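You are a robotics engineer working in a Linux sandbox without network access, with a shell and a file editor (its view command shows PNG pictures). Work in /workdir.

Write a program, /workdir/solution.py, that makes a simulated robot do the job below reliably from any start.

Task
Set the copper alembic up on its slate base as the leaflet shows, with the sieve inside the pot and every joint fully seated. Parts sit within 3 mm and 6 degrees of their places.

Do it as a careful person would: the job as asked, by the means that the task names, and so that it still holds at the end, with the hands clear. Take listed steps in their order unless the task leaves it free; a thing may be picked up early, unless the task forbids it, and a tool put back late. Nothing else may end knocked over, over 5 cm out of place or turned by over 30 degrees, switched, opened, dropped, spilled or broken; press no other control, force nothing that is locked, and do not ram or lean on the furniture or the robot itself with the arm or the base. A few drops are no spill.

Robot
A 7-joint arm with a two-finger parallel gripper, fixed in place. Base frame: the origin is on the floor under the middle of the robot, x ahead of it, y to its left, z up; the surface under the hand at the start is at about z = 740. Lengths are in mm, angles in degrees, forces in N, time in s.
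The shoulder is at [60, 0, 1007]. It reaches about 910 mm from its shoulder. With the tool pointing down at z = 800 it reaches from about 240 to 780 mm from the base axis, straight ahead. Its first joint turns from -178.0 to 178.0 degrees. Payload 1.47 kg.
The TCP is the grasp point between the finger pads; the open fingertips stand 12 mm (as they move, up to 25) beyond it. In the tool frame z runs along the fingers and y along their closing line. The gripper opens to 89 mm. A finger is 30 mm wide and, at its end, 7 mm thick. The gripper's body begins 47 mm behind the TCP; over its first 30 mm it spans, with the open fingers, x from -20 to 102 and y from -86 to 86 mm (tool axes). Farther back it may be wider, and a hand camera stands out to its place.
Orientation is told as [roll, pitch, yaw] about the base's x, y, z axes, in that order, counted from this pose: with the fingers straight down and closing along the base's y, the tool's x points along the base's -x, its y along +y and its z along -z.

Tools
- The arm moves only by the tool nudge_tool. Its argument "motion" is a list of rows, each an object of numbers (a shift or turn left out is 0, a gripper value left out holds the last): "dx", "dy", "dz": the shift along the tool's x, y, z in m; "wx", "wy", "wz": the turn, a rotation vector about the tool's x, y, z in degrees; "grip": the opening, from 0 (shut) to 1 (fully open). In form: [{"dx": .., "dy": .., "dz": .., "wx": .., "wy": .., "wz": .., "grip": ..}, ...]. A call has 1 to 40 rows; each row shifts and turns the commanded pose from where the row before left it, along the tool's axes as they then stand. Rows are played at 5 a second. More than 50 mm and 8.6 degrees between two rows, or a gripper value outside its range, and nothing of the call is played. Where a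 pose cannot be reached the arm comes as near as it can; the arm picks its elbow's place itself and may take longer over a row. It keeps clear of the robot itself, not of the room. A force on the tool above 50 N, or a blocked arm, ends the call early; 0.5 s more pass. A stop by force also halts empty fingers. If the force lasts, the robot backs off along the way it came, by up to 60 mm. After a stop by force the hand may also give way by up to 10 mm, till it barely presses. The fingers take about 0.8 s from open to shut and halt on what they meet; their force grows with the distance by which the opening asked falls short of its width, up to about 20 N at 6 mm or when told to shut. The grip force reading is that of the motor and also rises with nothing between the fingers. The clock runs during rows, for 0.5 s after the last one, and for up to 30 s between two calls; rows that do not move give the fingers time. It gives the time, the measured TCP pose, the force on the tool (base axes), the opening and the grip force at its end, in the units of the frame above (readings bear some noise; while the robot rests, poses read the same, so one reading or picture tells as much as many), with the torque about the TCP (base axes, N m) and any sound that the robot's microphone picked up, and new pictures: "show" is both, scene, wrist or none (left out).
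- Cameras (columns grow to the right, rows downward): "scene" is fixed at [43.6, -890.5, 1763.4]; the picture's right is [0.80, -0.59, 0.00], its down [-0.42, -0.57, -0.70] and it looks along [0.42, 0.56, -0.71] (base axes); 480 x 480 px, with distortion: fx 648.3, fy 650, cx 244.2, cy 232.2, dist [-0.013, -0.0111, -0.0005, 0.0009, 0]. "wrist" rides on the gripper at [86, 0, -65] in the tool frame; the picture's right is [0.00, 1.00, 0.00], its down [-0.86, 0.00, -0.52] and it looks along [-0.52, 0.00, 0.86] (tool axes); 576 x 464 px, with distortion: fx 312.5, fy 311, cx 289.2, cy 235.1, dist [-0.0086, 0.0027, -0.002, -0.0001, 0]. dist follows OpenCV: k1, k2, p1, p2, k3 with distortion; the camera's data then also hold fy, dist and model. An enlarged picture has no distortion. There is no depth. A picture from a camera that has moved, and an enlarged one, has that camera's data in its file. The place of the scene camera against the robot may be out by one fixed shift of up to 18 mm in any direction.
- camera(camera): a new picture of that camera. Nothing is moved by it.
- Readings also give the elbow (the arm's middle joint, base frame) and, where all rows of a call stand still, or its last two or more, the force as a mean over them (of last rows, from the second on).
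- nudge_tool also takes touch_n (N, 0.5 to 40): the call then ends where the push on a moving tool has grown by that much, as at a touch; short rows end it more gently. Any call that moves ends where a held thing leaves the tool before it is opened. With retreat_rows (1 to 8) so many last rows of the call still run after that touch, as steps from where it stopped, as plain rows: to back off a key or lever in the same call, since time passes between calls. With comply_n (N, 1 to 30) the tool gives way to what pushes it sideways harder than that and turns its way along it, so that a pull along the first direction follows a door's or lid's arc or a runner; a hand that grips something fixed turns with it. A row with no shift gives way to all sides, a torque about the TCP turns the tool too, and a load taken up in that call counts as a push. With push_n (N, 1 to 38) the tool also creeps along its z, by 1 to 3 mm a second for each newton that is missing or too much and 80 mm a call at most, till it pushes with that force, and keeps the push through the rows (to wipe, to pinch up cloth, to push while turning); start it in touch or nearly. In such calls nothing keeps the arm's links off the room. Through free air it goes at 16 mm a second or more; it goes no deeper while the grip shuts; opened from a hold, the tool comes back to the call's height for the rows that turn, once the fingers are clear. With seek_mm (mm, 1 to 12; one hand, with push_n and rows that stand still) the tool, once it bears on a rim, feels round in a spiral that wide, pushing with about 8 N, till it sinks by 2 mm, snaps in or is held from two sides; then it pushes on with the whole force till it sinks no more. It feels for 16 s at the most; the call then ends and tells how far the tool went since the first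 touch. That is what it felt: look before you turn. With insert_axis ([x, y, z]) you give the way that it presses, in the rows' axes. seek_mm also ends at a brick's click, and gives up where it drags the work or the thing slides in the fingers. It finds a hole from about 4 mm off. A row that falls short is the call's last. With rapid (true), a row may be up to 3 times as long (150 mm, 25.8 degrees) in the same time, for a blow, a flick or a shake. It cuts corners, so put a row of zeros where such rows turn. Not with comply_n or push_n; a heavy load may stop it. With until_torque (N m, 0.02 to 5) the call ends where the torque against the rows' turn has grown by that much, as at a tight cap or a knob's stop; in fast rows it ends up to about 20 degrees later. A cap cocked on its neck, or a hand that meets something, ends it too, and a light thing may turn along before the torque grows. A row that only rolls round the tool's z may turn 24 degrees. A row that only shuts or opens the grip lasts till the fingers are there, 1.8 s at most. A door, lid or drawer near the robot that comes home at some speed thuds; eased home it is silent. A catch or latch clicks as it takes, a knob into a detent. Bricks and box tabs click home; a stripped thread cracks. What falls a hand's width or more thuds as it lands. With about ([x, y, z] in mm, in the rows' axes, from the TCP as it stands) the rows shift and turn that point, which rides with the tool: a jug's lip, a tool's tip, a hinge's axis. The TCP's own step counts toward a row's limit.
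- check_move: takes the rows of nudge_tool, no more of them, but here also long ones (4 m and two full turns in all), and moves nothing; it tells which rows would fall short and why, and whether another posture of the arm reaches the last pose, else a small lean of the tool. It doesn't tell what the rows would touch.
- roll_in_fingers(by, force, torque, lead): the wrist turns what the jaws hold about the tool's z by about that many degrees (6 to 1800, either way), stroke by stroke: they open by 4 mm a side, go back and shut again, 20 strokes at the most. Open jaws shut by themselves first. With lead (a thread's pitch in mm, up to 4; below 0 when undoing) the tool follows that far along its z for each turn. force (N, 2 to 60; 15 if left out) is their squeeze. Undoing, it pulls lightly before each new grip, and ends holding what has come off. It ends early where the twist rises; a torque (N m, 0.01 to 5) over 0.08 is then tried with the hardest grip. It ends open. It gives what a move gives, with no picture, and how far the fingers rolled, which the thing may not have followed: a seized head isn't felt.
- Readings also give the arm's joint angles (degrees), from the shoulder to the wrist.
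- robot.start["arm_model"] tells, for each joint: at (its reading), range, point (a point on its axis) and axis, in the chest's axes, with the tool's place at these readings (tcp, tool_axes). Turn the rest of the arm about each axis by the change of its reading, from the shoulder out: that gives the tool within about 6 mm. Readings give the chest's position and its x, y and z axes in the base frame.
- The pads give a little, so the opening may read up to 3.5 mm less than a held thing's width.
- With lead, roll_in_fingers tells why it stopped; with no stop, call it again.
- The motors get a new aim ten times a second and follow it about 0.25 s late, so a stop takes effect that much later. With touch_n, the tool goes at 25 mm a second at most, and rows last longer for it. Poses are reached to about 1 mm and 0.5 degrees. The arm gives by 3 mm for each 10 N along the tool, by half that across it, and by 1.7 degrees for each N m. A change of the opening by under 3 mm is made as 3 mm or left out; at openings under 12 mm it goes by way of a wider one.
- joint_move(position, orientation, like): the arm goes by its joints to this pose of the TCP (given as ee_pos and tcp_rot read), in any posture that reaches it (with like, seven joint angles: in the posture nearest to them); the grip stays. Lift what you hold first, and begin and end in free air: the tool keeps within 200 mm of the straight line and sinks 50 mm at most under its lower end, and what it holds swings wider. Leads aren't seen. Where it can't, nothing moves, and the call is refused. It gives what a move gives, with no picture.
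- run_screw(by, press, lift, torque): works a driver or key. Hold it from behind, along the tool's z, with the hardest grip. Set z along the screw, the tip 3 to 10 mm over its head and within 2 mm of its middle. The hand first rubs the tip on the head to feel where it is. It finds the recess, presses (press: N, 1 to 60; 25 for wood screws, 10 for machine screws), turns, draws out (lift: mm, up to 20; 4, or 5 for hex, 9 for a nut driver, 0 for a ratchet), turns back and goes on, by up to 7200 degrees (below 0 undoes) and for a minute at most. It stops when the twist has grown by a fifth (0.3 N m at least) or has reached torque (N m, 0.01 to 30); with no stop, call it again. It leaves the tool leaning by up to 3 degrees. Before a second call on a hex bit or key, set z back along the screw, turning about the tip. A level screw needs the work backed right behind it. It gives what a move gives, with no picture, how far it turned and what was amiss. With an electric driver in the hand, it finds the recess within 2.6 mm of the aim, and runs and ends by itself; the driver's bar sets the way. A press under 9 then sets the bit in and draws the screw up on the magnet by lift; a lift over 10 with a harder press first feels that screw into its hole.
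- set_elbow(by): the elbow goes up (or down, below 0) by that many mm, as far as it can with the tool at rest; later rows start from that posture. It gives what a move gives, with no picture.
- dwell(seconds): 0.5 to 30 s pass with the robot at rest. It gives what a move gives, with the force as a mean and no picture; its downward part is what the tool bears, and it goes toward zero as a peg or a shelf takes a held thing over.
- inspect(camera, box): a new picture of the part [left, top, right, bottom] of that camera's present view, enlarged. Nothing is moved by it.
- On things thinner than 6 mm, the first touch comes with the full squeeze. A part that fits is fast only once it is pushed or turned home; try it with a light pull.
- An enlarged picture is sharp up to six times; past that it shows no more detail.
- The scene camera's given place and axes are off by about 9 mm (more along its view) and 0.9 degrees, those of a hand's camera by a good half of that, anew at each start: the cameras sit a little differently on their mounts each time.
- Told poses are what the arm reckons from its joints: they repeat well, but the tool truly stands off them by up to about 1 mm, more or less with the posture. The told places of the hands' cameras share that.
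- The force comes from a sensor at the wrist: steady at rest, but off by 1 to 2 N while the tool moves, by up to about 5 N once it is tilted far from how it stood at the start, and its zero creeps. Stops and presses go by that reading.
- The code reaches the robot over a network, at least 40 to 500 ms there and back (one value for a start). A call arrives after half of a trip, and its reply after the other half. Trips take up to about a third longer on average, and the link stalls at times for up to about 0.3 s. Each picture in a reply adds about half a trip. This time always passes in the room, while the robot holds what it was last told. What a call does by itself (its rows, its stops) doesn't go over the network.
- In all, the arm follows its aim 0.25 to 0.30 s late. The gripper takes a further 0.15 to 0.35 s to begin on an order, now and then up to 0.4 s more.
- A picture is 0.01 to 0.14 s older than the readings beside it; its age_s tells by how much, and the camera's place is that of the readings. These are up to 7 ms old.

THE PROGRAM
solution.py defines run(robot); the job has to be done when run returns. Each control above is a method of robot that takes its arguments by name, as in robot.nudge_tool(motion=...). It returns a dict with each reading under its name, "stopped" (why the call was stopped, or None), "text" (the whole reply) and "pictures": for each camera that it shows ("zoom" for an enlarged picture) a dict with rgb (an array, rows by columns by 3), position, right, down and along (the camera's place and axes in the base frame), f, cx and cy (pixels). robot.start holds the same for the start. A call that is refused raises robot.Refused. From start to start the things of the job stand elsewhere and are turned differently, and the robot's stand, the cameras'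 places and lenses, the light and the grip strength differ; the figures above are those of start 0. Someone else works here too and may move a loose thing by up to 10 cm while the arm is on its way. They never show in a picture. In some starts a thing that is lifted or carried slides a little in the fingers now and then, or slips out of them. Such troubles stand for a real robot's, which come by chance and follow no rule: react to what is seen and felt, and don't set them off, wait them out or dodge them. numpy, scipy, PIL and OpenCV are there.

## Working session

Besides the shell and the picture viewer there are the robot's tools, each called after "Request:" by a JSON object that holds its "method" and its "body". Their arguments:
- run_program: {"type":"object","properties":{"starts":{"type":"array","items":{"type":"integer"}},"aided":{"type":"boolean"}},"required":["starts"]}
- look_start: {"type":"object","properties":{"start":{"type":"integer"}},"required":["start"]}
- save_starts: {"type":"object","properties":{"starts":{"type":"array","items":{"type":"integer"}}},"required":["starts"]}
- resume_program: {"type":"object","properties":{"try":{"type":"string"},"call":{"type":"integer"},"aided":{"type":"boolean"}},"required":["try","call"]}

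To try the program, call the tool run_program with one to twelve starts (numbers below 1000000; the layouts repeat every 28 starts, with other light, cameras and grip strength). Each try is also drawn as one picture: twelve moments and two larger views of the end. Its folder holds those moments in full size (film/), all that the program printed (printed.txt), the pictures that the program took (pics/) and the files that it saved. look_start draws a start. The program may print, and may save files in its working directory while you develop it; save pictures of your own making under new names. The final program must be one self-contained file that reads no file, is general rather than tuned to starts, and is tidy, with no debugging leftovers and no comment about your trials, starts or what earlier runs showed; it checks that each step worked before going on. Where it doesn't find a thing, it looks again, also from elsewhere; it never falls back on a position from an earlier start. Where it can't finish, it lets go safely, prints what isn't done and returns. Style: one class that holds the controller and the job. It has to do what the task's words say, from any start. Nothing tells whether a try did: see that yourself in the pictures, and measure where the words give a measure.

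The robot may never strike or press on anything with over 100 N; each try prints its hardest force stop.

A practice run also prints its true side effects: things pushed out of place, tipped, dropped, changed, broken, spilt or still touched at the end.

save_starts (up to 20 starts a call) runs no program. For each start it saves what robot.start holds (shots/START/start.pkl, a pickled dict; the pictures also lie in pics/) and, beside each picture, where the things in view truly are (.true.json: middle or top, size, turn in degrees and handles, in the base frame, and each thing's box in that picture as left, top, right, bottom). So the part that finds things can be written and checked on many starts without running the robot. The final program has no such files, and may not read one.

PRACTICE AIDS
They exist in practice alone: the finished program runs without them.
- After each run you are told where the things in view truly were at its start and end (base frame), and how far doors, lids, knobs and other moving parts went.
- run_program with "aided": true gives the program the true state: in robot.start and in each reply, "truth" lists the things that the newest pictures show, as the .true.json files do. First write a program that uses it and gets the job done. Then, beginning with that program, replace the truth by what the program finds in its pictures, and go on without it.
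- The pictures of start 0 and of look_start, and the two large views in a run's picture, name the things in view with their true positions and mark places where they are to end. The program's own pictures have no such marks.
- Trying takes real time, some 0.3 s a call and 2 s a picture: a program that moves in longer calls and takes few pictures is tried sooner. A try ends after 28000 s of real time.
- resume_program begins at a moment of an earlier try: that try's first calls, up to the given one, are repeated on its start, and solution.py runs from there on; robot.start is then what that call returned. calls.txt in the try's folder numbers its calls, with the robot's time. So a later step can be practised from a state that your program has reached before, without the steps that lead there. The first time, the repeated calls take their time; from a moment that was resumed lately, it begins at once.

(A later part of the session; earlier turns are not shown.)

```bash
cd /workdir && sed -n 900,1441p core.py
```

```text
        model = MODELS[name]
        for other, place in self.places.items():
            middle, known = mapped(inv(place) @ pose, model.middle), MODELS[other]
            if other == "leaflet":
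                if box_distance(middle, known.bounds) < 0:
                    return True
            elif other not in ("slate", "rest"):
                near = 0.4 * (np.ptp(model.skin, axis=0).min() + np.ptp(known.skin, axis=0).min())
                if norm(middle - known.middle) < near or norm(known.skin - middle, axis=1).min() < 6:
                    return True
        return False

    def showing(self, name, pose, views):
        """The views that have a good part of a thing in sight."""
        points = mapped(pose, MODELS[name].skin)
        return [view for view in views if read_at(view.clear, pixels(
            view, mapped(inv(view.told @ self.skew), points))).mean() > (0.15 if name == "leaflet" else 0.6)]

    def verify(self, name, pose, views):
        """Fits a rough pose to the views; gives the fitted pose and its support."""
        roll = 100 if name == "coil" else 4 * (name in ANGULAR)
        slack = (4, 4, 4, 6, 6, roll) if 20 < lean(pose) < 160 else (4, 4, 8 * (name == "slate"), 0, 0, roll)
        return self.fit(name, pose, self.showing(name, pose, views), slack, pose @ frame(MODELS[name].middle), 7)

    def examine(self, name, pose, views):
        """Fits a pose to enlarged views, letting the part be tilted or propped up if that fits clearly better."""
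        pose, support = self.verify(name, pose, views)
        for slack in (4, 10):
            roll = slack * (name in ("coil", "neck"))
            other, gain = self.fit(name, pose, views, (3, 3, slack / 2, slack, slack, roll),
                                   pose @ frame(MODELS[name].middle), slack)
            if gain > support + 0.08:
                pose, support = other, gain
        return pose, support

    def try_out(self, name, queue, trials, views):
        """Fits the next candidates of a queue for as long as one of them might beat the thing's best trial."""
        own = [trial for trial in trials if trial.name == name]
        while (queue and sum(trial.queue is queue for trial in own) < 8
               and all(trial.merit < 0.62 * queue[0][0] for trial in own)):
            colour, rough = queue.pop(0)
            if not any(alike(name, rough, trial.rough) for trial in own) and not self.taken(name, rough):
                pose, support = self.verify(name, rough, views)
                doubtful = name in self.last_seen or colour * support < 0.24 and name not in LARGE
                own.append(Record(name=name, queue=queue, rough=rough, pose=pose, colour=colour,
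                                  merit=colour * support, doubtful=doubtful))
                trials.append(own[-1])

    def settle_doubt(self, best, trials, candidates):
        """Takes a close look at the spot of a trial and judges everything that might lie there by it."""
        spot = middle_of(best.name, best.pose)
        near = [trial for trial in trials if norm(middle_of(trial.name, trial.pose) - spot) < 30]
        for colour, rough in candidates:
            if len(near) < 12 and norm(middle_of(best.name, rough) - spot) < 20 and not any(
                    trial.name == best.name and alike(best.name, rough, trial.rough) for trial in near):
                near.append(Record(name=best.name, queue=None, rough=rough, pose=rough, colour=colour))
                trials.append(near[-1])
        views = self.look_from_sides(skin_of(best.name, best.pose))
        for trial in near:
            trial.pose, support = self.examine(trial.name, trial.pose, views)
            trial.merit, trial.doubtful = trial.colour ** 0.5 * support * (support > SEEN), False

    def search(self, names, views, origin, area=WORK_AREA):
        """Looks for the things in the views and notes where they are, the surest first."""
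        ground = self.ground(origin, area)
        layer = self.colour_layers(views, ground)
        candidates = {name: self.candidates(name, layer, ground, origin) for name in names}
        waiting = {name: [[(colour, pose) for colour, pose in found if (lean(pose) < 20) == upright]
                          for upright in (True, False)] for name, found in candidates.items()}
        trials = []
        while waiting:
            trials = [trial for trial in trials if trial.name in waiting and not self.taken(trial.name, trial.pose)]
            for name, queues in waiting.items():
                for queue in queues:
                    self.try_out(name, queue, trials, views)
            best = max(trials, key=lambda trial: trial.merit, default=None)
            if best is None or best.merit < 0.1:
                return
            if best.doubtful:
                self.settle_doubt(best, trials, candidates[best.name])
            else:
                self.places[best.name] = best.pose
                self.found(best, trials)
                del waiting[best.name]

    def found(self, best, trials):
        pass

    def find_clutter(self, views):
        """Notes whatever else stands up from the table."""
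        ground = self.ground(self.places["slate"], (WORK_AREA[0], 340, -170, 300))
        layer = self.colour_layers(views, ground)
        known = np.vstack([mapped(pose, MODELS[name].skin) for name, pose in self.places.items()])
        unknown = cKDTree(known[:, :2]).query(ground[..., :2])[0] > 16
        cloud = [np.zeros((1, 3))]
        for level in range(7, 40, 4):
            filled = np.uint8((layer("table", level) < 0.1) & (layer("other", level) > 0.65) & unknown)
            unknown = cv2.dilate(cv2.erode(filled, np.ones((3, 3))), np.ones((5, 5))) > 0
            cloud.append(ground[::2, ::2][unknown[::2, ::2]] + UP * CELL * (level + 2))
        self.clutter = np.vstack(cloud)

    def find_slate(self):
        """Turns the elbow up and looks over the table from high above until the slate shows."""
        goal = frame((400, 100, self.tool[2, 3] + 80)) @ spin(195) @ TOOL_DOWN
        self.swing(goal, self.postures([goal])[0][0])
        for azimuth in (15, -25, 55, -5, 35, -50, 80):
            spot = mapped(spin(azimuth), (560, 0, self.table))
            views = self.look_down(spot, 450)
            if views:
                self.table_colour = commonest_colour(views)
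                self.search(["slate"], views, frame(spot), (-330, 330, -420, 420))
                if "slate" in self.places and self.calibrate():
                    return True
                self.places.pop("slate", None)
        return False

    def calibrate(self):
        """Measures the slate and the camera's mount together, from pictures taken all round."""
        slate, self.skew = self.places["slate"], np.eye(4)
        away = bearing(slate[:3, 3])
        views = []
        for yaw, pitch, roll, distance in ((180, 26, 0, 300), (180, 0, 0, 230), (240, 10, 25, 260), (290, 0, 0, 240),
                                           (180, 50, 0, 260), (120, 10, -25, 260), (70, 0, 0, 240)):
            turns = [(abs(more), spin(away + yaw + more) @ tilt(pitch, roll)) for more in (0, -20, 20, -40, 40)]
            if self.go_to_best([(cost, self.aimed(slate[:3, 3] + 14 * UP, distance, turn)) for cost, turn in turns]):
                views.append(self.snap(mapped(slate, MODELS["slate"].skin), 25))
        views += self.look_over([(-190, 0), (190, 0)], 370)
        sightings = [(view, *self.fit("slate", slate, [view], (12, 12, 10, 0, 0, 2), reach=20)) for view in views]
        good = [(view, pose) for view, pose, support in sightings if support > SEEN]
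        if len(good) < 4:
            return False
        terms = np.vstack([np.c_[np.eye(3), -view.told[:3, :3]] for view, _ in good])
        answer = np.linalg.lstsq(terms, np.ravel([pose[:3, 3] for _, pose in good]), rcond=None)[0]
        slate, self.skew = good[0][1], frame(answer[3:])
        slate[:3, 3] = answer[:3]
        level = abs(slate[2, 3] - TABLE_HEIGHT) < 5
        if level:
            slate[2, 3] = TABLE_HEIGHT
        for reach in (6, 3, 1.5):
            slate, support = self.fit("slate", slate, views, (3, 3, 0 if level else 3, 0, 0, 1), reach=reach,
                                      mount_slack=(3, 3, 3, 0.7, 0.7, 0.7))
        self.places["slate"], self.table = slate, slate[2, 3]
        return support > SEEN

    def look_over(self, spots, distance):
        """Whole pictures from above these spots of the slate's frame, each survey shifting them a little."""
        shift = np.array([[0, 0], [-60, 25], [45, -30]])[self.surveys % 3]
        spots = mapped(self.places["slate"], np.c_[spots + shift, np.zeros(len(spots))])
        return [view for spot in spots for view in self.look_down(spot, distance)]

    def missing(self, models):
        return [name for name in models if name not in self.places and name != self.held]

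    def survey(self):
        """Looks over the whole work area, first from high up, and finds whatever is missing."""
        views = self.look_over([(-400, 0), (-170, 70), (60, 70), (280, 0)], 430)
        self.table_colour = commonest_colour(views)
        self.search(self.missing(["rest", "leaflet"]), views, self.places["slate"])
        views += self.look_over([(x, -110) for x in (310, 130, -50, -230, -410)], 310)
        if "leaflet" in self.places:
            views += self.look_over([(x, 110) for x in (-410, -230, -50, 130, 310)], 310)
        self.review(views)
        self.search(self.missing(MODELS), views, self.places["slate"])
        self.find_clutter(views)
        self.surveys += 1

    def review(self, views):
        """Forgets the loose parts that the views don't show where they were."""
        for name in [name for name in PARTS if name in self.places and name not in self.done]:
            if len(self.showing(name, self.places[name], views)) > 1:
                self.places[name], support = self.verify(name, self.places[name], views)
                if support < 0.25:
                    self.forget(name)

    def sharpen(self, name, spot=None, slack=3.0):
        """Measures where a thing stands from a picture enlarged round it, or round a spot of it."""
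        pose, model = self.places[name], MODELS[name]
        points = mapped(pose, model.skin)
        if name in FIXTURES:
            points = points[norm(points - spot, axis=1) < 45]
        view = self.snap(points, 6 + slack)
        turn = slack if name == "neck" or 20 < lean(pose) < 160 else 0
        about = frame(mapped(pose, model.middle))
        seen, support = self.fit(name, pose, [view], (slack, slack, 0, 0, 0, turn), about, 1.5 * slack)
        if support < (0.22 if norm((seen - pose)[:3, 3]) < 2.5 else SEEN):
            return False
        self.places[name] = seen
        return True

    def is_home(self, name):
        """Whether two close looks show a part upright on its seat."""
        seat = self.places[name]
        pose, support = self.examine(name, seat, self.look_from_sides(skin_of(name, seat)))
        return support > 0.25 and norm(middle_of(name, pose) - middle_of(name, seat)) < 4 and lean(pose) < 6

    def check_towers(self):
        """Sees that each tower's top is in place; where it isn't, counts it as undone and looks at the next."""
        for side in (HEAT, COOL):
            for name in [name for name in reversed(self.done) if PARTS[name].seat[0] in (side, 0)]:
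                if self.is_home(name):
                    break
                self.done.remove(name)
                self.forget(name)

    def forget(self, name):
        self.last_seen[name] = middle_of(name, self.places.pop(name))

    def look_again(self):
        """Looks for the parts that aren't where they were: round about, then everywhere."""
        for name in self.missing(self.last_seen):
            if name not in self.places:
                x, y, _ = mapped(inv(self.places["slate"]), self.last_seen[name])
                views = self.look_over(np.array([(70, -50), (70, 40), (-70, 40), (-70, -50)]) + (x, y), 310)
                self.review(views)
                self.search(self.missing(PARTS), views, self.places["slate"], (x - 240, x + 240, y - 240, y + 240))
        if self.missing(PARTS):
            self.survey()

    # ------------------------------------------------------------ planning

    def home(self, name):
        """The poses in which a part is home, going by where its bearers were seen."""
        part = PARTS[name]
        pose = self.places["slate"] @ frame(part.seat)
        mouths = [mapped(self.places[below], mouth(below, name)) for below in part.on if below in self.done]
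        if len(mouths) == 2:
            pose[:3, :3] = spin(bearing(mouths[1] - mouths[0]))[:3, :3]
        if mouths:
            pose[:2, 3] = np.mean(mouths, axis=0)[:2]
        poses = [pose] if name == "neck" else [pose @ spin(yaw) for yaw in range(0, 360, 15)]
        return Record(poses=poses, on=part.on, below=bearers(name), depth=part.depth, joint=part.joint,
                      grips=part.grips[:1])

    def clear_spot(self, name):
        """A spot on the table with room round it, within easy reach."""
        spots = mapped(self.places["slate"], lattice((-360, 240, -120, -20, 0, 0), 20))
        room = cKDTree(self.obstacles(but=[name])[:, :2]).query(spots[:, :2])[0]
        return spots[np.argmax(np.minimum(room, 130) - 0.2 * np.abs(norm(spots[:, :2], axis=1) - 500))]

    def berths(self, name):
        """The ways in which a part can wait where it is easy to take, the best first."""
        part, rolls = PARTS[name], [spin(yaw) for yaw in range(0, 360, 15)]
        if name in ("neck", "thermometer") and "rest" in self.places:
            seat = self.places["rest"] @ IN_REST[name]
            yield Record(poses=[seat] if name == "neck" else [seat @ roll for roll in rolls],
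                         on=["rest"] * (name != "neck"), below=["rest"], depth=20, joint=10, grips=part.grips)
        if name != "neck":
            spot = frame(self.clear_spot(name)) @ spin(bearing(-self.places["slate"][:3, 1]))
            for attitude in attitudes(name):
                if lean(attitude) < 140:
                    yield Record(poses=[spot @ attitude @ roll for roll in rolls], on=[], below=[], depth=10,
                                 joint=10, grips=part.grips)

    def holds(self, name, grips, pitch):
        """The grips with this pitch that suit the way in which a part stands or lies."""
        pose = self.places[name]
        yaws = np.arange(0, 360, 15)
        if name == "neck":
            return [hold(*grips, yaw, pitch) for yaw in (0, 180)]
        if lean(pose) > 160:
            return [foot_hold(PARTS[name], yaw, pitch) for yaw in yaws]
        if lean(pose) > 20:
            yaws = bearing(pose[2, :3]) + np.array([0, -18, 18, 180, 162, 198])
        holds = [hold(*grips, yaw, pitch) for yaw in yaws]
        for grip in holds:
            shallower = self.table + 4.5 - mapped(pose @ grip.tool, fingertips(grip.width))[:, 2].min()
            grip.tool = inv(pose) @ raised(pose @ grip.tool, np.clip(shallower, 0, 8))
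        return holds

    def plan_taking(self, name, grips):
        """Poses above, at and after the best of the grips, or None."""
        pose, rise, beneath = self.places[name], LIFT, []
        if self.near_seat(name, pose):
            rise, beneath = LIFT + PARTS[name].depth, bearers(name)
        options = []
        for grip in grips:
            grasp = pose @ grip.tool
            if lean(grasp) > 118:
                back = 55 + max(skin_of(name, pose)[:, 2].max() - grasp[2, 3], 0)
                blind = name == "neck" and grip.tool[0, 0] > 0
                options.append((0.3 * (180 - lean(grasp)) + 30 * abs(grasp[2, 1]) + 25 * blind,
                                [grasp @ frame((0, 0, -back)), grasp, raised(grasp, rise)], grip))
        return self.choose(self.over_table(options, grips[0].width), grips[0].width + GAPE,
                           self.obstacles(but=[name, *beneath]))

    def plan_setting(self, name, target, in_hand, width):
        """Poses above, at and after the target, or None."""
        goals = [seat @ inv(in_hand) for seat in target.poses]
        options = [(0, [raised(goal, target.depth + HOVER), goal, raised(goal, 60)], index)
                   for index, goal in enumerate(goals)]
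        return self.choose(self.over_table(options, width), width + GAPE, self.obstacles(but=[name, *target.below]))

    def over_table(self, options, width):
        """The options whose second pose keeps the fingertips off the table."""
        return [option for option in options if mapped(option[1][1], fingertips(width))[:, 2].min() > self.table + 4]

    def plan(self, name, target):
        """The way to take a part that also lets it be set on the target, or None."""
        slant = lean(self.places[name])
        slant = 180 - slant if slant > 160 else slant
        best = None
        for pitch in sorted(PITCHES, key=lambda pitch: abs(abs(pitch) - slant)):
            for grips in target.grips:
                extra = 10 * (pitch > 70)
                if best and best.cost < extra + 0.3 * abs(abs(pitch) - slant):
                    continue
                taking = self.plan_taking(name, self.holds(name, grips, pitch))
                setting = taking and self.plan_setting(name, target, inv(taking.tag.tool), taking.tag.width)
                if setting:
                    taking.cost += extra + setting.cost
                    best = taking if best is None or taking.cost < best.cost else best
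        return best

    def hemmed_in(self):
        """The loose parts that will be hard to take when their turn comes, the towers being in the way."""
        now, names = dict(self.places), []
        for name in itertools.chain(*STEPS):
            if name in self.places and name not in self.done and name != "neck":
                plan = self.plan(name, self.home(name))
                if plan is None or plan.room < TIGHT:
                    names.append((name, plan.room if plan else 0))
            self.places[name] = self.home(name).poses[0]
        self.places = now
        return names

    # ------------------------------------------------------------ handling

    def take(self, name, plan):
        """Grips a part and lifts it. False if it isn't in the hand afterwards."""
        grip, part = plan.tag, PARTS[name]
        self.grip(FULL_OPENING)
        top = mapped(self.places[name], part.middle) * (1, 1, 0) + UP * mapped(self.places[name], part.skin)[:, 2].max()
        if not self.look_closely(name, top, plan.poses[1]) or not self.sharpen(name):
            return False
        grasp = self.places[name] @ grip.tool
        above = grasp @ inv(plan.poses[1]) @ plan.poses[0]
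        self.grip(grip.width + GAPE)
        if not self.travel(above, plan.angles[0]) or not self.is_at(name, self.places[name]):
            return False
        if self.slide(grasp, pace=3, touch_n=5):
            self.settle(grasp)
            if self.is_at(name, self.places[name]):
                self.grip(0)
                if abs(self.opening - grip.width + 1) < 4:
                    return self.lift(name, grip, (plan.poses[2] - plan.poses[1])[2, 3])
                self.grip(grip.width + GAPE)
        self.slide(above, pace=8)
        return False

    def is_at(self, name, pose):
        """Whether a picture shows the part at this pose."""
        middle = mapped(pose, PARTS[name].middle)
        view = self.snap(mapped(pose, PARTS[name].skin))
        seen, support = self.fit(name, pose, [view], (2, 2, 1, 1, 1, 1), frame(middle))
        return support > 0.25 and norm(mapped(seen, PARTS[name].middle) - middle) < 4

    def lift(self, name, grip, rise):
        """Notes how the part sits between the pads, which have centred and squared it, and lifts it."""
        pose = inv(self.tool) @ self.places.pop(name)
        pose = frame(turn=np.degrees(np.cross((pose @ grip.tool)[:3, 1], (0, 1, 0)))) @ pose
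        pose[1, 3] -= (pose @ grip.tool)[1, 3]
        self.held, self.held_width, self.in_hand, self.seen_in_hand = name, grip.width, pose, pose
        view = self.snap(skin_of(name, self.tool @ pose))
        self.seen_in_hand = self.fit_in_hand(view, (1, 0.5, 1, 0.4, 1, 0.4))[0]
        self.slide(raised(self.aim, rise), pace=6)
        return self.held is not None

    def fit_in_hand(self, view, slack):
        """How the part is seen to sit in the hand; slack is told about the pads, with z as near down as may be."""
        down = np.degrees(np.arctan2(-self.tool[2, 0], -self.tool[2, 2]))
        pads = self.tool @ frame((0, 0, fingertip(self.held_width) - 8), (0, down, 0))
        pose, support = self.fit(self.held, self.tool @ self.seen_in_hand, [view], slack, pads, 2.5 * max(slack[:3]))
        return inv(self.tool) @ pose, support

    def follow_slide(self):
        """Takes into account how far the part has slid in the fingers, if it clearly has."""
        seen = self.seen_in_hand
        view = self.snap(skin_of(self.held, self.tool @ seen), 12)
        best = self.support(self.held, self.tool @ seen, [view])
        for down, aside, gain in ((1.5, 0, 0.05), (4, 0, 0.05), (9, 0, 0.05), (2, 2, 0.12), (8, 8, 0.12)):
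            pose, support = self.fit_in_hand(view, (aside, 0, down, 0, 1.5 * aside, 0))
            if support > best + gain:
                seen, best = pose, support
        self.in_hand, self.seen_in_hand = seen @ inv(self.seen_in_hand) @ self.in_hand, seen

    def lower(self, goal):
        """Lowers the tool by touch till it sinks no more; gives how far above the goal that is."""
        force = 5
        while force < 12 and self.held:
            height = self.tool[2, 3]
            untouched = self.slide(raised(self.aim, goal[2, 3] - 6 - self.aim[2, 3]), pace=1.2, touch_n=force)
            if untouched or self.tool[2, 3] < goal[2, 3] + 1:
                break
            force += 4 * (height - self.tool[2, 3] < 0.7)
        return self.tool[2, 3] - goal[2, 3]

    def sight_bearers(self, name, target, tool):
        """Measures what a part is to be set on, part in hand. False if that isn't where it was."""
        for below in target.on:
            spot = mapped(self.places[below], mouth(below, name))
            if self.look_closely(below, spot, tool) and self.held and not self.sharpen(below, spot, 2):
                return False
        return self.held is not None

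    def insert(self, seat, target, angles):
        """Lowers the part in the hand onto the seat. True if it is felt to be home, else it is drawn out again."""
        if not self.travel(raised(seat @ inv(self.in_hand), target.depth + HOVER), angles) or not self.held:
            return False
        self.follow_slide()
        goal = seat @ inv(self.in_hand)
        if self.slide(raised(goal, target.depth + 5), pace=3, touch_n=5):
            self.settle(raised(goal, target.depth + 5))
            if -5 < self.lower(goal) < target.joint / 2 and self.held:
                return True
        self.slide(raised(self.aim, goal[2, 3] + target.depth + HOVER + 5 - self.aim[2, 3]), pace=4)
        return False

    def put(self, name, where):
        """Sets the part in the hand on its seat and lets go once it is felt to be home."""
        for offset in ((0, 0), (0, 0), (1.7, 0), (-1.7, 0), (0, 1.7), (0, -1.7)):
            if not self.held:
                break
            self.follow_slide()
            target = where()
            plan = self.plan_setting(name, target, self.in_hand, self.held_width)
            if plan is None or not (any(offset) or self.sight_bearers(name, target, plan.poses[1])):
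                break
            seat = frame((*offset, 0)) @ where().poses[plan.tag]
            if self.insert(seat, target, plan.angles[0]):
                return self.let_go(name, seat)
        return False

    def let_go(self, name, seat):
        """Opens the fingers, draws the hand off and sees that the part stays on its seat."""
        self.places[name], self.held = seat, None
        self.grip(self.held_width + GAPE)
        self.slide(raised(self.aim, 60), pace=8)
        self.grip(FULL_OPENING)
        if self.sharpen(name, slack=2) and norm((self.places[name] - seat)[:3, 3]) < 3:
            return True
        self.places[name] = seat
        return lean(seat) < 20 and self.is_home(name)

    def set_down(self):
        """Gets rid of the part in the hand: on a berth, or else by touch on a clear spot of the table."""
        name = self.held
        for target in self.berths(name):
            self.put(name, lambda: target)
        if self.held:
            spot = frame(self.clear_spot(name) + 120 * UP)
            relative = frame(-middle_of(name, self.tool @ self.in_hand)) @ self.tool
            self.go_to_best([(0.1 * abs(yaw), spot @ spin(yaw) @ relative) for yaw in range(-180, 180, 30)])
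            self.slide(raised(self.aim, self.table - self.aim[2, 3]), pace=4, touch_n=4)
            self.last_seen[name], self.held = self.tool[:3, 3], None
            self.grip(self.held_width + GAPE)

    def set_aside(self, name, room=0):
        """Moves a part to where it is easy to take, if there is more room for that than given."""
        for target in self.berths(name):
            plan = self.plan(name, target)
            if plan and plan.room > room + 3:
                moved = self.take(name, plan) and self.put(name, lambda: target)
                if not moved:
                    self.recover(name)
                return True
        return False

    def make_room(self, name):
        """Moves a loose part that stands close to this one out of the way."""
        def distance(other):
            return norm(middle_of(other, self.places[other]) - middle_of(name, self.places[name]))

        others = [other for other in self.places if other in PARTS and other not in (name, "neck", *self.done)]
        return any(self.set_aside(other) for other in sorted(others, key=distance) if distance(other) < 130)

    def recover(self, name):
        """After a mishap with a part: frees the hand and finds out anew how things stand."""
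        if self.held:
            self.set_down()
        self.slide(raised(self.aim, np.clip(self.table + 330 - self.aim[2, 3], 0, 80)), pace=6, touch_n=8)
        self.grip(FULL_OPENING)
        if name in self.places:
            self.forget(name)
        self.check_towers()
        self.look_again()

    # ------------------------------------------------------------ the steps

    def due(self):
        """The parts that the first unfinished step of the leaflet still lacks."""
        lacking = [[name for name in step if name not in self.done] for step in STEPS]
        return next(filter(None, lacking), [])

    def install(self, name):
        """Does the next thing that brings a part nearer to being home."""
        if name not in self.places:
            self.look_again()
            return
        plan = self.plan(name, self.home(name))
        if (plan is None or plan.room < TIGHT) and name != "neck" and self.set_aside(name, plan.room if plan else 0):
            return
        if plan is None:
            if not self.make_room(name):
                self.recover(name)
        elif self.take(name, plan) and self.put(name, lambda: self.home(name)):
            self.done.append(name)
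        else:
            self.recover(name)

    def difficulty(self, name):
        plan = name in self.places and self.plan(name, self.home(name))
        return plan.cost if plan else np.inf

    def assemble(self):
        if not self.find_slate():
            return
        self.survey()
        for name, room in self.hemmed_in():
            if name in self.places:
                self.set_aside(name, room)
        tries = collections.Counter()
        while names := [name for name in self.due() if tries[name] < TRIES]:
            name = min(names, key=self.difficulty)
            tries[name] += 1
            self.install(name)
            if not self.due():
                self.check_towers()

    def build(self):
        try:
            self.assemble()
        except self.robot.Refused as refusal:
            print(f"The robot refused a move: {refusal}")
            if self.held:
                self.set_down()
            self.slide(raised(self.tool, 80), pace=6, touch_n=8)
        missing = [name for name in PARTS if name not in self.done]
        print("Not set up: " + ", ".join(missing) if missing else "The alembic is set up.")


def run(robot):
    AlembicBuilder(robot).build()
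```

```bash
cd /workdir && cat dev_tail.py mk.sh ed.py st.py rl.py; ls; ls runs; df -h . | tail -1; free -m
```

```text
# ======================= development wrapper
import pickle, traceback, time
NAMES={'spirit burner':'burner','glass receiver':'receiver','black stove':'stove','brass stand':'stand','copper pot':'pot','plant sieve':'sieve','copper column':'column','onion dome':'dome','cooling bucket':'bucket','cooling coil':'coil','swan neck':'neck','dial thermometer':'thermometer','slate alembic base':'slate','alembic leaflet':'leaflet','coffee bean jar':'jar'}
DBG=open('dbg.txt','w')
def say(*a): print(*a,file=DBG,flush=True)
def r1(v): return np.round(np.array(v,float),1).tolist()
class Spy:
    def __init__(s,robot): s.r=robot; s.start=robot.start; s.Refused=robot.Refused; s.truth={}; s.n=0; s.t=0; s.fresh={}; s.mine=None; s.eat(robot.start)
    def eat(s,r):
        s.t=r.get('time',s.t)
        if r.get('truth'):
            s.fresh={NAMES.get(t['name'],t['name']):t for t in r['truth']}
            for n,t in s.fresh.items():
                if n in s.truth and n!=s.mine and norm(np.subtract(t['centre'],s.truth[n]['centre']))>3: say('   NOTE moved',n,'call',s.n,s.truth[n]['centre'],'->',t['centre'],'tilt',t.get('tilt'))
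            s.truth.update(s.fresh)
    def __getattr__(s,k):
        def f(**kw):
            r=getattr(s.r,k)(**kw); s.n+=1; s.eat(r)
            if r.get('stopped') and 'as much as was asked' not in r['stopped']: say('   STOP',s.n,k,r['stopped'],'F',r.get('force'),'w',r.get('grip_width'))
            if 'sound' in r.get('text','').lower() : say('   SOUND',s.n,[l for l in r['text'].split('\n') if 'sound' in l.lower()])
            return r
        return f
class Dev(AlembicBuilder):
    def __init__(s,robot):
        s.log=[]; s.stack=[]; super().__init__(Spy(robot))
    def tr(s,n,pose):
        t=s.robot.fresh.get(n)
        if not t or n not in PARTS: return ''
        return f"err {r1(mapped(pose,(0,0,PARTS[n].height/2))-t['centre'])} tilt {lean(pose):.1f}/{t['tilt']}"
    def snap(s,*a,**k):
        v=super().snap(*a,**k); v.index=len(s.log)
        s.log.append(dict(tool=s.tool,opening=s.opening,held=s.held,in_hand=s.in_hand,places=dict(s.places),skew=s.skew,stack=list(s.stack),truth=s.robot.fresh,call=s.robot.n,done=list(s.done),told=v.told,focal=v.focal,centre=v.centre))
        return v
    def fit(s,name,pose,views,*a,**k):
        p,u=super().fit(name,pose,views,*a,**k)
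        if s.stack and s.stack[-1][0] in ('sharpen','is_at','review'):
            m=MODELS[name].middle
            d=mapped(p,m)-mapped(pose,m)
            say('  '*len(s.stack),'fit',name,[v.index for v in views],f'u{u:.2f} d',r1(d@s.tool[:3,:3] if s.held==name else d),r1(turn_of(p@inv(pose))),s.tr(name,p))
        return p,u
    def examine(s,name,pose,views):
        p,u=super().examine(name,pose,views); m=MODELS[name].middle
        if s.stack[-1][0]=='is_home': say('  '*len(s.stack),'home',name,[v.index for v in views],f'u{u:.2f} d',r1(mapped(p,m)-mapped(pose,m)),s.tr(name,p))
        return p,u
def found(s,b,trials):
    t=s.robot.truth.get(b.name); o=[x.merit for x in trials if x.name==b.name and not alike(b.name,x.pose,b.pose)]
    e=norm((mapped(b.pose,(0,0,MODELS[b.name].height/2))-t['centre'])[:2]) if t and b.name in PARTS or t and b.name=='jar' else 0
    say('  '*len(s.stack),'found',b.name,f'm{b.merit:.2f} x{max(o,default=0):.2f} e{e:.0f} lean{lean(b.pose):.0f}','NOTE wrong' if e>5 else '')
Dev.found=found
def traced(name):
    base=getattr(AlembicBuilder,name)
    def f(s,*a,**k):
        tag=a[0] if a and isinstance(a[0],str) else ''
        quiet=name in QUIET
        if not quiet: say('  '*len(s.stack)+f'> {name} {tag} call {s.robot.n} t {s.robot.t:.0f}')
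        s.stack.append((name,tag)); old=s.in_hand
        if name=='lift': s.robot.mine=tag
        if name in('take','recover'): s.robot.mine=s.held
        try: r=base(s,*a,**k)
        finally: s.stack.pop()
        if name=='plan': x=r and f'w{r.tag.width} lean{180-lean(r.poses[1]):.0f} r{r.room:.0f} c{r.cost:.0f} q{np.round(r.angles[1]).tolist()}'
        elif name=='slide':
            if 'touch_n' in k and not r: say('  '*len(s.stack)+f'  touch: {r} off goal {r1((s.tool-a[0])[:3,3])} F {r1(s.force)} call {s.robot.n}')
            return r
        elif name=='lower':
            say('  '*len(s.stack)+f'  gap {r:.1f} drift {r1((s.tool-a[0])[:2,3])} call {s.robot.n}'); return r
        elif name=='review': return r
        elif name=='settle_doubt':
            b=a[0]; say('  '*len(s.stack)+f'  doubt {b.name} -> m{b.merit:.2f} c{b.colour:.2f} lean{lean(b.pose):.0f} '+s.tr(b.name,b.pose)); return r
        elif name=='lift':
            t=s.log[-1]['truth'].get(tag); s.t0=t and mapped(inv(s.log[-1]['tool']),t['centre'])
            say('  '*len(s.stack)+f'  grip bias {r1((s.seen_in_hand-s.in_hand)[:3,3])} {r1(turn_of(s.seen_in_hand@inv(s.in_hand)))} w{s.opening} {r}'); return r
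        elif name=='follow_slide':
            t=s.robot.fresh.get(s.held); c=(0,0,PARTS[s.held].height/2)
            say('  '*len(s.stack)+f'  slid {r1(mapped(s.in_hand,c)-mapped(old,c))} {r1(turn_of(s.in_hand@inv(old)))} view {len(s.log)-1} true {r1(mapped(inv(s.tool),t["centre"])-s.t0) if t and s.t0 is not None else [0]} '+s.tr(s.held,s.tool@s.in_hand)); return r
        elif name=='recover': return r
        else: x=r if isinstance(r,(bool,np.bool_,list,type(None),str)) else ''
        if name=='plan' and s.stack[-1:] and s.stack[-1][0] not in('install','set_aside'): return r
        if not quiet or not r or name=='plan': say('  '*len(s.stack)+f'< {name} {tag} {x} w{s.opening}')
        if name=='calibrate': say('   skew',r1(s.skew[:3,3]),np.round(turn_of(s.skew),2),'slate',r1(s.places['slate'][:3,3]),bearing(s.places['slate'][:3,0]).round(2))
        return r
    setattr(Dev,name,f)
QUIET=('is_home','insert','sight_bearers','sharpen','lift','is_at','review','look_closely','lower','let_go','follow_slide','travel','plan','slide','swing','difficulty')
for n in ('find_slate','calibrate','survey','look_again','hemmed_in','take','put','set_aside','install','recover','set_down','make_room','check_towers','settle_doubt')+QUIET:
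    if hasattr(AlembicBuilder,n): traced(n)
def run(robot):
    d=Dev(robot); t=time.process_time()
    try:
        d.build()
    except Exception: say(traceback.format_exc()); print('CRASH',traceback.format_exc()[-300:])
    say('end calls',d.robot.n,'t',d.robot.t,'cpu',time.process_time()-t)
    pickle.dump(dict(log=d.log,start={k:v for k,v in robot.start.items()},skew=d.skew,places=d.places),open('log.pkl','wb'))
#!/bin/bash
# usage: mk.sh CHEAT(0/1)
( cat core.py; echo; echo "CHEAT=${1:-0}; EXTRA=${2:-0}"; cat dev_tail.py ) > solution.py; python3 -m py_compile solution.py
class Ed:
    def __init__(s,f='core.py'): s.f=f; s.s=open(f).read()
    def rep(s,a,b,n=1):
        assert s.s.count(a)>=1,a
        assert n==0 or s.s.count(a)==n,(a,s.s.count(a))
        s.s=s.s.replace(a,b)
    def between(s,a,b,new):
        assert s.s.count(a)==1,(a,s.s.count(a))
        i=s.s.index(a); j=s.s.index(b,i+1); s.s=s.s[:i]+new+s.s[j:]
    def save(s): open(s.f,'w').write(s.s)
import sys,re
for f in sys.argv[1:]:
    print('==',f); cur=''; M=[]; G=[]
    for l in open(f+'/dbg.txt'):
        l=l.rstrip(); t=l.strip()
        if '> install' in l or '> set_aside' in l: cur=l.split()[2]
        if 'look_closely bucket False' in l: continue
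        m=re.search(r'found (\w+) m([\d.]+) x([\d.]+)',l)
        if m:
            if float(m[2])<0.24 or float(m[2])-float(m[3])<0.06 or 'NOTE' in l or cur: print(' ',t)
            continue
        m=re.search(r'gap (\S+) drift \[(.*?), (.*?)\]',l)
        if m:
            G.append(f'{cur[:3]}{m[1]}')
            if abs(float(m[1]))>2 or max(abs(float(m[2])),abs(float(m[3])))>1.2: print(' ',cur,t)
            continue
        m=re.search(r'slid \[(.*?)\] \[(.*?)\].*true \[(.*?)\]',l)
        if m:
            if max(abs(float(x)) for x in (m[1]+','+m[2]+','+m[3]).split(','))>1.8: print(' ',cur,t)
            continue
        if 'touch:' in l:
            if 'off goal' in l and cur and 'take' in last: print(' ',cur,t)
            continue
        if t.startswith('> '): last=t
        m=re.search(r'fit (\w+) \[(\d+)\] u([\d.]+)(?: .*err \[(.*?), (.*?), (.*?)\] tilt ([\d.]+)/(\d+))?',l)
        if m:
            if float(m[3])<0.38 or m[4] and (max(abs(float(m[i])) for i in (4,5,6))>3 or abs(float(m[7])-float(m[8]))>3): print(' ',t[:150])
        elif 'False' in l or 'STOP' in l or 'SOUND' in l or '> recover' in l or 'doubt ' in l and '>' not in t[:2] or t.startswith('home') or '> set_aside' in l or l.startswith('end') or 'Error' in l or 'File' in l or 'NOTE' in l: print(' ',t[:170])
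    print('  gaps',' '.join(G))
import glob,pickle,cv2,numpy as np
import core
from core import *
from offl import Fake,NAMES,pose_of,NECK_IN_REST
from mont import mont
class Run:
    def __init__(s,d):
        s.d=d; D=pickle.load(open(d+'/log.pkl','rb')); s.L=D['log']; s.b=AlembicBuilder(Fake(D['start'])); s.b.skew=D['skew']; s.end=D['places']
        s.files=sorted(glob.glob(d+'/pics/*_zoom.png'),key=lambda f:int(f.split('/')[-1].split('_')[0])); s.b.table=s.end['slate'][2,3]
        if len(s.files)!=len(s.L): print('count mismatch',d,len(s.files),len(s.L))
    def view(s,i):
        l=s.L[i]; b=s.b; rgb=cv2.imread(s.files[i])[...,::-1].copy(); T=l['told']
        pic=dict(rgb=rgb,position=T[:3,3],right=T[:3,0],down=T[:3,1],along=T[:3,2],f=l['focal'],cx=l['centre'][0],cy=l['centre'][1])
        class R:
            def inspect(q,**k): return {'pictures':{'zoom':pic}}
        b.robot=R(); b.tool=l['tool']; b.opening=l['opening']; b.held=l['held']; b.in_hand=l['in_hand']; b.places=dict(l['places'])
        v=b.snap(); v.rgb=rgb; v.index=i; v.l=l; v.run=s; return v
    def survey(s): return [s.view(i) for i,l in enumerate(s.L[:24]) if l['stack'] and l['stack'][0][0]=='survey']
    def use(s,v): s.b.places=dict(v.l['places']); return s.b
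def sightings(r,name,extra=True):
    """(view index, pose, kind)"""
    out=[]
    for i,l in enumerate(r.L):
        top=l['stack'][-1] if l['stack'] else ('','')
        t=l['truth'].get(name)
        if top==('sharpen',name): p=l['places'][name]; kind='look'
        elif top[0]=='still_held' and l['held']==name: p=l['tool']@l['in_hand']; kind='hand'
        elif top[0]=='extra' and extra and t and name in l['places']: p=l['places'][name]; kind='extra'
        else: continue
        if t and name in PARTS:
            d=np.array(t['centre'])-mapped(p,(0,0,PARTS[name].height/2))
            if norm(d)>12 and kind!='extra': continue
            if abs(d[2])>2.5 and kind!='hand': p=frame(d)@p
        out.append((i,p,kind))
    return out
def crop(b,v,name,p,size=420,dots=True,pts=None):
    cam=v.told@b.skew; w=pixels(v,mapped(inv(cam),mapped(p,MODELS[name].skin if pts is None else pts)))
    H,W=v.rgb.shape[:2]; lo=np.clip(w.min(0)-8,0,[W,H]); hi=np.clip(w.max(0)+8,0,[W,H]); k=size/max((hi-lo).max(),40); o=(lo+hi)/2-size/2/k
    im=cv2.warpAffine(v.rgb[...,::-1],np.array([[k,0,-o[0]*k],[0,k,-o[1]*k]]),(size,size),flags=cv2.INTER_CUBIC)
    if im.mean()<110 or name=='stove': im=(255*(im/255.)**0.7).astype(np.uint8)
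    if dots:
        _,e,_,_=b.edges_in(name,p,v)
        for x in e: cv2.circle(im,tuple(np.round((x-o)*k*8).astype(int)),7,(0,255,0),-1,cv2.LINE_AA,3)
    cv2.putText(im,f'{v.run.d[-7:]} {v.index}',(2,12),0,0.4,(255,0,0)); return im
def refit(r,name,i,p,kind):
    v=r.view(i); b=r.use(v); t=1.5*(name=='neck' or lean(p)>20)
    p2,u=b.fit(name,p,[v],(1.5,1.5,0.7,0.3,0.3,t),about=frame(mapped(p,MODELS[name].middle)),reach=3)
    return v,p2,u
if __name__=='__main__':
    import sys
    name=sys.argv[1]; ims=[]
    for a in sys.argv[2:]:
        d,idx=a.split(':'); r=Run('runs/'+d); S=sightings(r,name)
        if not idx: print(d,[(i,k) for i,p,k in S]); continue
        for i,p,k in S:
            if str(i) in idx.split(','):
                v,p2,u=refit(r,name,i,p,k); ims.append(crop(r.b,v,name,p2))
    if ims: mont(ims,'tmp/m.png',3)
__pycache__
cal.py
cm.py
core.py
dev_tail.py
ed.py
ex1.py
ex2.py
ex3.py
exlib.py
lay.py
mk.sh
mont.py
offl.py
ov.py
pics
prof.py
rl.py
runs
sh.py
shots
side.py
solution.py
st.py
start0
t1.py
t10.py
t11.py
t12.py
t13.py
t14.py
t15.py
t16.py
t17.py
t18.py
t2.py
t20.py
t21.py
t22.py
t23.py
t24.py
t25.py
t26.py
t27.py
t28.py
t3.py
t4.py
t5.py
t6.py
t7.py
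t8.py
t9.py
tmp
tomo.py
vis.py
002_start1
004_start0
005_start0
006_start0
007_start16
007_start20
007_start27
008_start4
009_start4
010_start0
010_start2
010_start20
011_start20
012_start1
012_start10
012_start14
012_start16
012_start18
012_start23
012_start26
012_start3
012_start5
012_start7
013_start1
013_start10
014_start0
014_start4
014_start5
014_start6
014_start7
014_start8
015_start0
015_start11
015_start12
015_start13
015_start15
015_start17
015_start6
015_start9
/dev/vda        252G  2.8G   79G   4% /
               total        used        free      shared  buff/cache   available
Mem:            3984         354        3521          13         332        3630
Swap:              0           0           0
```

View /workdir/tmp/m.png

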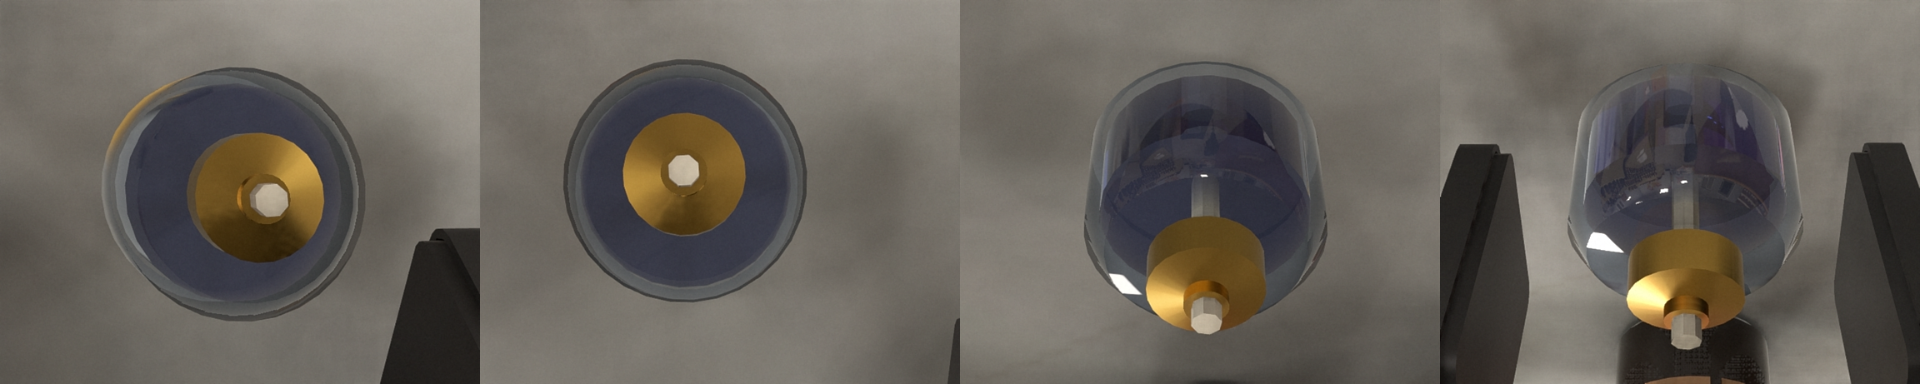

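```bash
cd /workdir && python3 st.py runs/015_start9; sed -n 1,140p runs/015_start9/dbg.txt | cut -c1-170
```

```text
== runs/015_start9
  NOTE moved burner call 126 [13.0, 582.0, 758.0] -> [8.0, 583.0, 759.0] tilt 0
  < is_at burner False w47.9
  < take burner False w47.9
  > recover burner call 130 t 241
  home receiver [34, 35] u0.56 d [0.2, -0.4, 0.0] err [0.2, 1.1, 0.0] tilt 0.0/0
  doubt burner -> m0.33 c0.62 lean0 err [0.2, 0.4, -1.0] tilt 0.0/0
  found burner m0.33 x0.00 e0 lean0
  home thermometer [130, 131] u0.50 d [-0.2, -0.3, 0.0] err [-0.1, 0.7, 0.3] tilt 0.0/0
  home neck [132, 133] u0.55 d [0.4, -0.0, -0.0] err [0.6, 1.2, 0.8] tilt 0.0/0
  end calls 573 t 1169.2 cpu 129.4805518
  gaps rec0.5 bur0.0 sto0.5 sta0.9 buc0.4 pot0.1 sie0.5 coi1.1 col-0.2 dom-1.1 nec-1.0 the-0.5
> find_slate  call 0 t 0
   found slate m0.36 x0.00 e0 lean0 
  > calibrate  call 4 t 7
  < calibrate  True w88.9
   skew [-0.2, 1.7, -16.8] [-0.36  0.33  0.35] slate [353.6, 368.7, 740.0] -44.91
< find_slate  True w88.9
> survey  call 35 t 65
   found leaflet m0.62 x0.00 e0 lean0 
   found rest m0.36 x0.00 e0 lean0 
   found stand m0.45 x0.00 e0 lean0 
   found dome m0.43 x0.13 e1 lean0 
   found thermometer m0.42 x0.03 e1 lean0 
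   found sieve m0.40 x0.18 e1 lean0 
   found jar m0.38 x0.00 e1 lean0 
   found pot m0.38 x0.00 e1 lean0 
   found column m0.37 x0.13 e1 lean0 
   found stove m0.35 x0.24 e1 lean0 
   found receiver m0.32 x0.18 e1 lean0 
   found bucket m0.30 x0.08 e1 lean0 
   found coil m0.30 x0.14 e2 lean90 
   found burner m0.29 x0.08 e1 lean0 
   found neck m0.28 x0.07 e1 lean0 
< survey  None w88.9
> hemmed_in  call 82 t 144
< hemmed_in  [] w88.9
> install receiver call 82 t 144
  < plan receiver w30 lean0 r51 c0 q[18.0, 8.0, 0.0, 144.0, 0.0, 28.0, 3.0] w88.9
  > take receiver call 82 t 144
       fit receiver [24] u0.65 d [-0.3, -0.0, 0.0] [0.0, 0.0, -0.0] err [-0.2, 0.9, 0.0] tilt 0.0/0
       fit receiver [25] u0.66 d [-0.2, -0.1, -0.4] [-0.2, 0.4, -0.0] err [-0.4, 0.8, -0.4] tilt 0.4/0
       fit receiver [26] u0.64 d [0.1, 0.2, -0.1] [-0.2, -0.3, -0.0] err [-0.1, 1.1, -0.1] tilt 0.4/0
      grip bias [0.2, -0.4, 0.1] [-0.1, 0.3, -0.0] w29.5 True
  < take receiver True w29.5
  > put receiver call 99 t 177
      slid [0.0, -0.0, 0.0] [0.0, -0.0, -0.0] view 28 true [0.7, 0.1, 0.2] err [0.0, 1.1, 0.2] tilt 0.0/0
         fit slate [29] u0.64 d [-0.1, 0.0, 0.0] [0.0, 0.0, -0.0] 
        slid [0.0, 0.0, -0.4] [-0.0, -0.0, -0.0] view 30 true [0.2, -0.4, 0.4] err [0.2, 1.0, 0.8] tilt 0.2/0
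          touch: False off goal [0.2, 0.5, 6.5] F [-0.2, 0.2, 0.2] call 112
        gap 0.5 drift [0.2, 0.5] call 112
         fit receiver [31] u0.57 d [0.5, 0.7, 0.0] [0.0, 0.0, -0.0] err [0.0, 1.5, 0.0] tilt 0.0/0
  < put receiver True w88.9
< install receiver None w88.9
> install burner call 118 t 213
  < plan burner w34 lean36 r28 c20 q[76.0, 31.0, 15.0, 131.0, -13.0, -16.0, -6.0] w88.9
  > take burner call 118 t 213
       fit burner [32] u0.59 d [-0.7, -0.3, 0.0] [0.0, 0.0, -0.0] err [-1.3, 0.6, -1.0] tilt 0.0/0
   NOTE moved burner call 126 [13.0, 582.0, 758.0] -> [8.0, 583.0, 759.0] tilt 0
       fit burner [33] u0.64 d [-5.1, 0.6, -0.2] [0.0, -0.2, 0.0] err [-0.4, 0.2, -1.2] tilt 0.2/0
    < is_at burner False w47.9
  < take burner False w47.9
  > recover burner call 130 t 241
    > check_towers  call 133 t 250
         home receiver [34, 35] u0.56 d [0.2, -0.4, 0.0] err [0.2, 1.1, 0.0] tilt 0.0/0
    < check_towers  None w88.9
    > look_again  call 141 t 273
         fit stand [36, 37, 38, 39] u0.57 d [0.4, -0.1, 0.0] [0.0, 0.0, -0.0] err [0.1, 0.0, 0.0] tilt 0.0/0
         fit pot [36, 37] u0.58 d [0.6, -0.5, 0.0] [0.0, 0.0, -0.0] err [0.3, 0.7, 0.0] tilt 0.0/0
      > settle_doubt  call 154 t 297
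        doubt burner -> m0.33 c0.62 lean0 err [0.2, 0.4, -1.0] tilt 0.0/0
       found burner m0.33 x0.00 e0 lean0 
    < look_again  None w88.9
< install burner None w88.9
> install burner call 162 t 322
  < plan burner w34 lean12 r20 c19 q[92.0, 31.0, 2.0, 112.0, 9.0, 27.0, 146.0] w88.9
  > take burner call 162 t 322
       fit burner [42] u0.58 d [-0.2, -0.0, 0.0] [0.0, 0.0, -0.0] err [0.1, 0.4, -1.0] tilt 0.0/0
       fit burner [43] u0.61 d [-0.9, 0.8, -0.7] [1.5, 0.9, -0.0] err [-0.8, 1.2, -1.7] tilt 1.7/0
       fit burner [44] u0.56 d [-0.6, 0.3, -0.5] [1.1, 0.7, 0.0] err [-0.5, 0.7, -1.5] tilt 1.3/0
      grip bias [-0.4, -0.3, 0.5] [0.0, -1.1, -0.0] w33.1 True
  < take burner True w33.1
  > put burner call 181 t 374
      slid [0.0, 0.0, 0.0] [0.0, -0.0, -0.0] view 46 true [-0.2, 0.1, 0.9] err [-0.6, 0.2, -1.2] tilt 0.0/0
         fit slate [47] u0.78 d [-0.2, 0.1, 0.0] [0.0, 0.0, -0.0] 
        slid [-0.1, -0.0, -0.3] [0.0, -0.0, -0.0] view 48 true [0.0, -0.4, 0.5] err [-0.9, 0.8, -1.2] tilt 0.1/0
          touch: False off goal [-0.1, -0.1, 10.7] F [-0.4, -0.7, 0.2] call 192
          touch: False off goal [0.2, 0.0, 6.0] F [0.0, 0.0, 0.9] call 193
        gap 0.0 drift [0.1, -0.1] call 193
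         fit burner [49] u0.55 d [0.1, -0.0, 0.0] [0.0, 0.0, -0.0] err [-0.7, 0.6, -1.0] tilt 0.0/0
  < put burner True w88.6
< install burner None w88.6
> install stove call 199 t 407
  < plan stove w59 lean0 r34 c0 q[59.0, -3.0, 0.0, 154.0, -0.0, 29.0, 134.0] w88.6
  > take stove call 199 t 407
       fit stove [50] u0.73 d [-0.5, -0.0, 0.0] [0.0, 0.0, -0.0] err [-0.5, 1.0, 0.0] tilt 0.0/0
       fit stove [51] u0.67 d [0.2, 0.2, 0.3] [0.5, 0.2, -0.0] err [-0.3, 1.2, 0.3] tilt 0.5/0
       fit stove [52] u0.68 d [0.2, 0.5, 0.1] [0.4, 0.2, -0.0] err [-0.3, 1.6, 0.1] tilt 0.5/0
      grip bias [-0.8, -0.7, -0.2] [0.0, -0.5, -0.0] w58.7 True
  < take stove True w58.7
  > put stove call 215 t 436
      slid [-0.0, 0.0, 0.6] [0.0, -0.0, 0.0] view 54 true [0.3, -0.2, 0.3] err [-0.4, 0.4, -0.3] tilt 0.1/0
         fit slate [55] u0.76 d [-0.0, -0.1, 0.0] [0.0, 0.0, -0.0] 
        slid [-0.0, 0.0, -1.0] [0.0, 0.0, -0.0] view 56 true [0.4, -0.6, -0.3] err [-0.8, 0.3, 0.1] tilt 0.0/0
          touch: False off goal [0.1, -0.1, 6.5] F [-0.5, 0.2, 0.7] call 230
        gap 0.5 drift [0.1, -0.1] call 230
         fit stove [57] u0.63 d [0.5, 0.4, 0.0] [0.0, 0.0, -0.0] err [-0.2, 1.0, 0.0] tilt 0.0/0
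  < put stove True w88.9
< install stove None w88.9
> install stand call 236 t 478
  < plan stand w55 lean0 r50 c0 q[85.0, 41.0, -0.0, 85.0, -0.0, 54.0, 130.0] w88.9
  > take stand call 236 t 478
       fit stand [58] u0.71 d [-0.5, 0.1, 0.0] [0.0, 0.0, -0.0] err [-0.5, 0.1, 0.0] tilt 0.0/0
       fit stand [59] u0.69 d [-0.1, 0.1, 0.5] [0.2, 0.2, 0.0] err [-0.6, 0.3, 0.5] tilt 0.4/0
       fit stand [60] u0.68 d [-0.1, 0.2, 0.5] [0.3, 0.3, -0.0] err [-0.6, 0.3, 0.5] tilt 0.4/0
      grip bias [-0.5, -0.6, -0.5] [0.1, -0.4, 0.0] w54.7 True
  < take stand True w54.7
  > put stand call 255 t 514
      slid [-0.0, -0.0, 0.0] [0.0, -0.0, 0.0] view 62 true [0.7, 0.0, 0.1] err [-0.9, 0.7, 0.1] tilt 0.1/0
         fit slate [63] u0.72 d [0.1, 0.2, 0.0] [0.0, 0.0, -0.0] 
        slid [-0.0, -0.0, -0.9] [0.0, 0.0, 0.0] view 64 true [0.0, 0.2, -0.7] err [-0.0, 0.4, 0.2] tilt 0.1/0
          touch: False off goal [-0.3, 0.3, 6.9] F [-0.6, -0.3, 0.4] call 268
        gap 0.9 drift [-0.3, 0.3] call 268
         fit stand [65] u0.72 d [-0.0, 0.8, 0.0] [0.0, 0.0, -0.0] err [0.4, 0.8, 0.0] tilt 0.0/0
  < put stand True w88.9
< install stand None w88.9
> install bucket call 274 t 556
  < plan bucket w59 lean0 r60 c0 q[40.0, -5.0, 0.0, 153.0, -0.0, 31.0, 130.0] w88.9
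  > take bucket call 274 t 556
       fit bucket [66] u0.59 d [-0.1, -0.5, 0.0] [0.0, 0.0, -0.0] err [-0.1, 0.8, 0.0] tilt 0.0/0
       fit bucket [67] u0.58 d [0.0, 1.4, -1.0] [0.6, 0.0, 0.0] err [-0.1, 2.1, -1.0] tilt 0.6/0
       fit bucket [68] u0.76 d [-0.1, 1.5, -0.7] [0.4, -0.0, -0.0] err [-0.2, 2.2, -0.7] tilt 0.4/0
      grip bias [-1.7, -0.4, 0.6] [-0.1, -0.3, 0.0] w58.0 True
  < take bucket True w58.0
  > put bucket call 291 t 587
      slid [0.0, 0.0, 0.0] [0.0, -0.0, 0.0] view 70 true [-0.4, 0.2, -0.1] err [0.1, 0.4, -0.1] tilt 0.1/0
         fit stand [71] u0.76 d [-0.0, 0.0, 0.0] [0.0, 0.0, -0.0] err [0.4, 0.9, 0.0] tilt 0.0/0
        slid [0.0, 0.0, 0.0] [0.0, -0.0, 0.0] view 72 true [-0.1, -0.1, 0.3] err [-0.3, 0.7, 0.3] tilt 0.1/0
          touch: False off goal [0.1, -0.0, 6.4] F [-0.3, 0.0, -1.3] call 302
        gap 0.4 drift [0.1, -0.0] call 302
         fit bucket [73] u0.59 d [0.4, 0.1, 0.0] [0.0, 0.0, -0.0] err [-0.2, 0.9, 0.3] tilt 0.0/0
  < put bucket True w88.6
< install bucket None w88.6
> install pot call 308 t 618
  < plan pot w48.5 lean0 r85 c0 q[81.0, 22.0, -0.0, 115.0, -0.0, 43.0, 126.0] w88.6
  > take pot call 308 t 618
       fit pot [74] u0.53 d [-0.2, -0.1, 0.0] [0.0, 0.0, -0.0] err [0.1, 0.6, 0.0] tilt 0.0/0
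       fit pot [75] u0.63 d [-0.8, 0.7, -1.0] [-0.8, -0.7, -0.0] err [-0.7, 1.3, -1.0] tilt 1.1/0
       fit pot [76] u0.56 d [-0.2, 0.7, -0.1] [-0.3, -1.1, 0.0] err [-0.1, 1.3, -0.1] tilt 1.1/0
      grip bias [0.1, -0.3, 0.1] [0.0, 1.0, -0.0] w47.2 True
  < take pot True w47.2
  > put pot call 324 t 649
```

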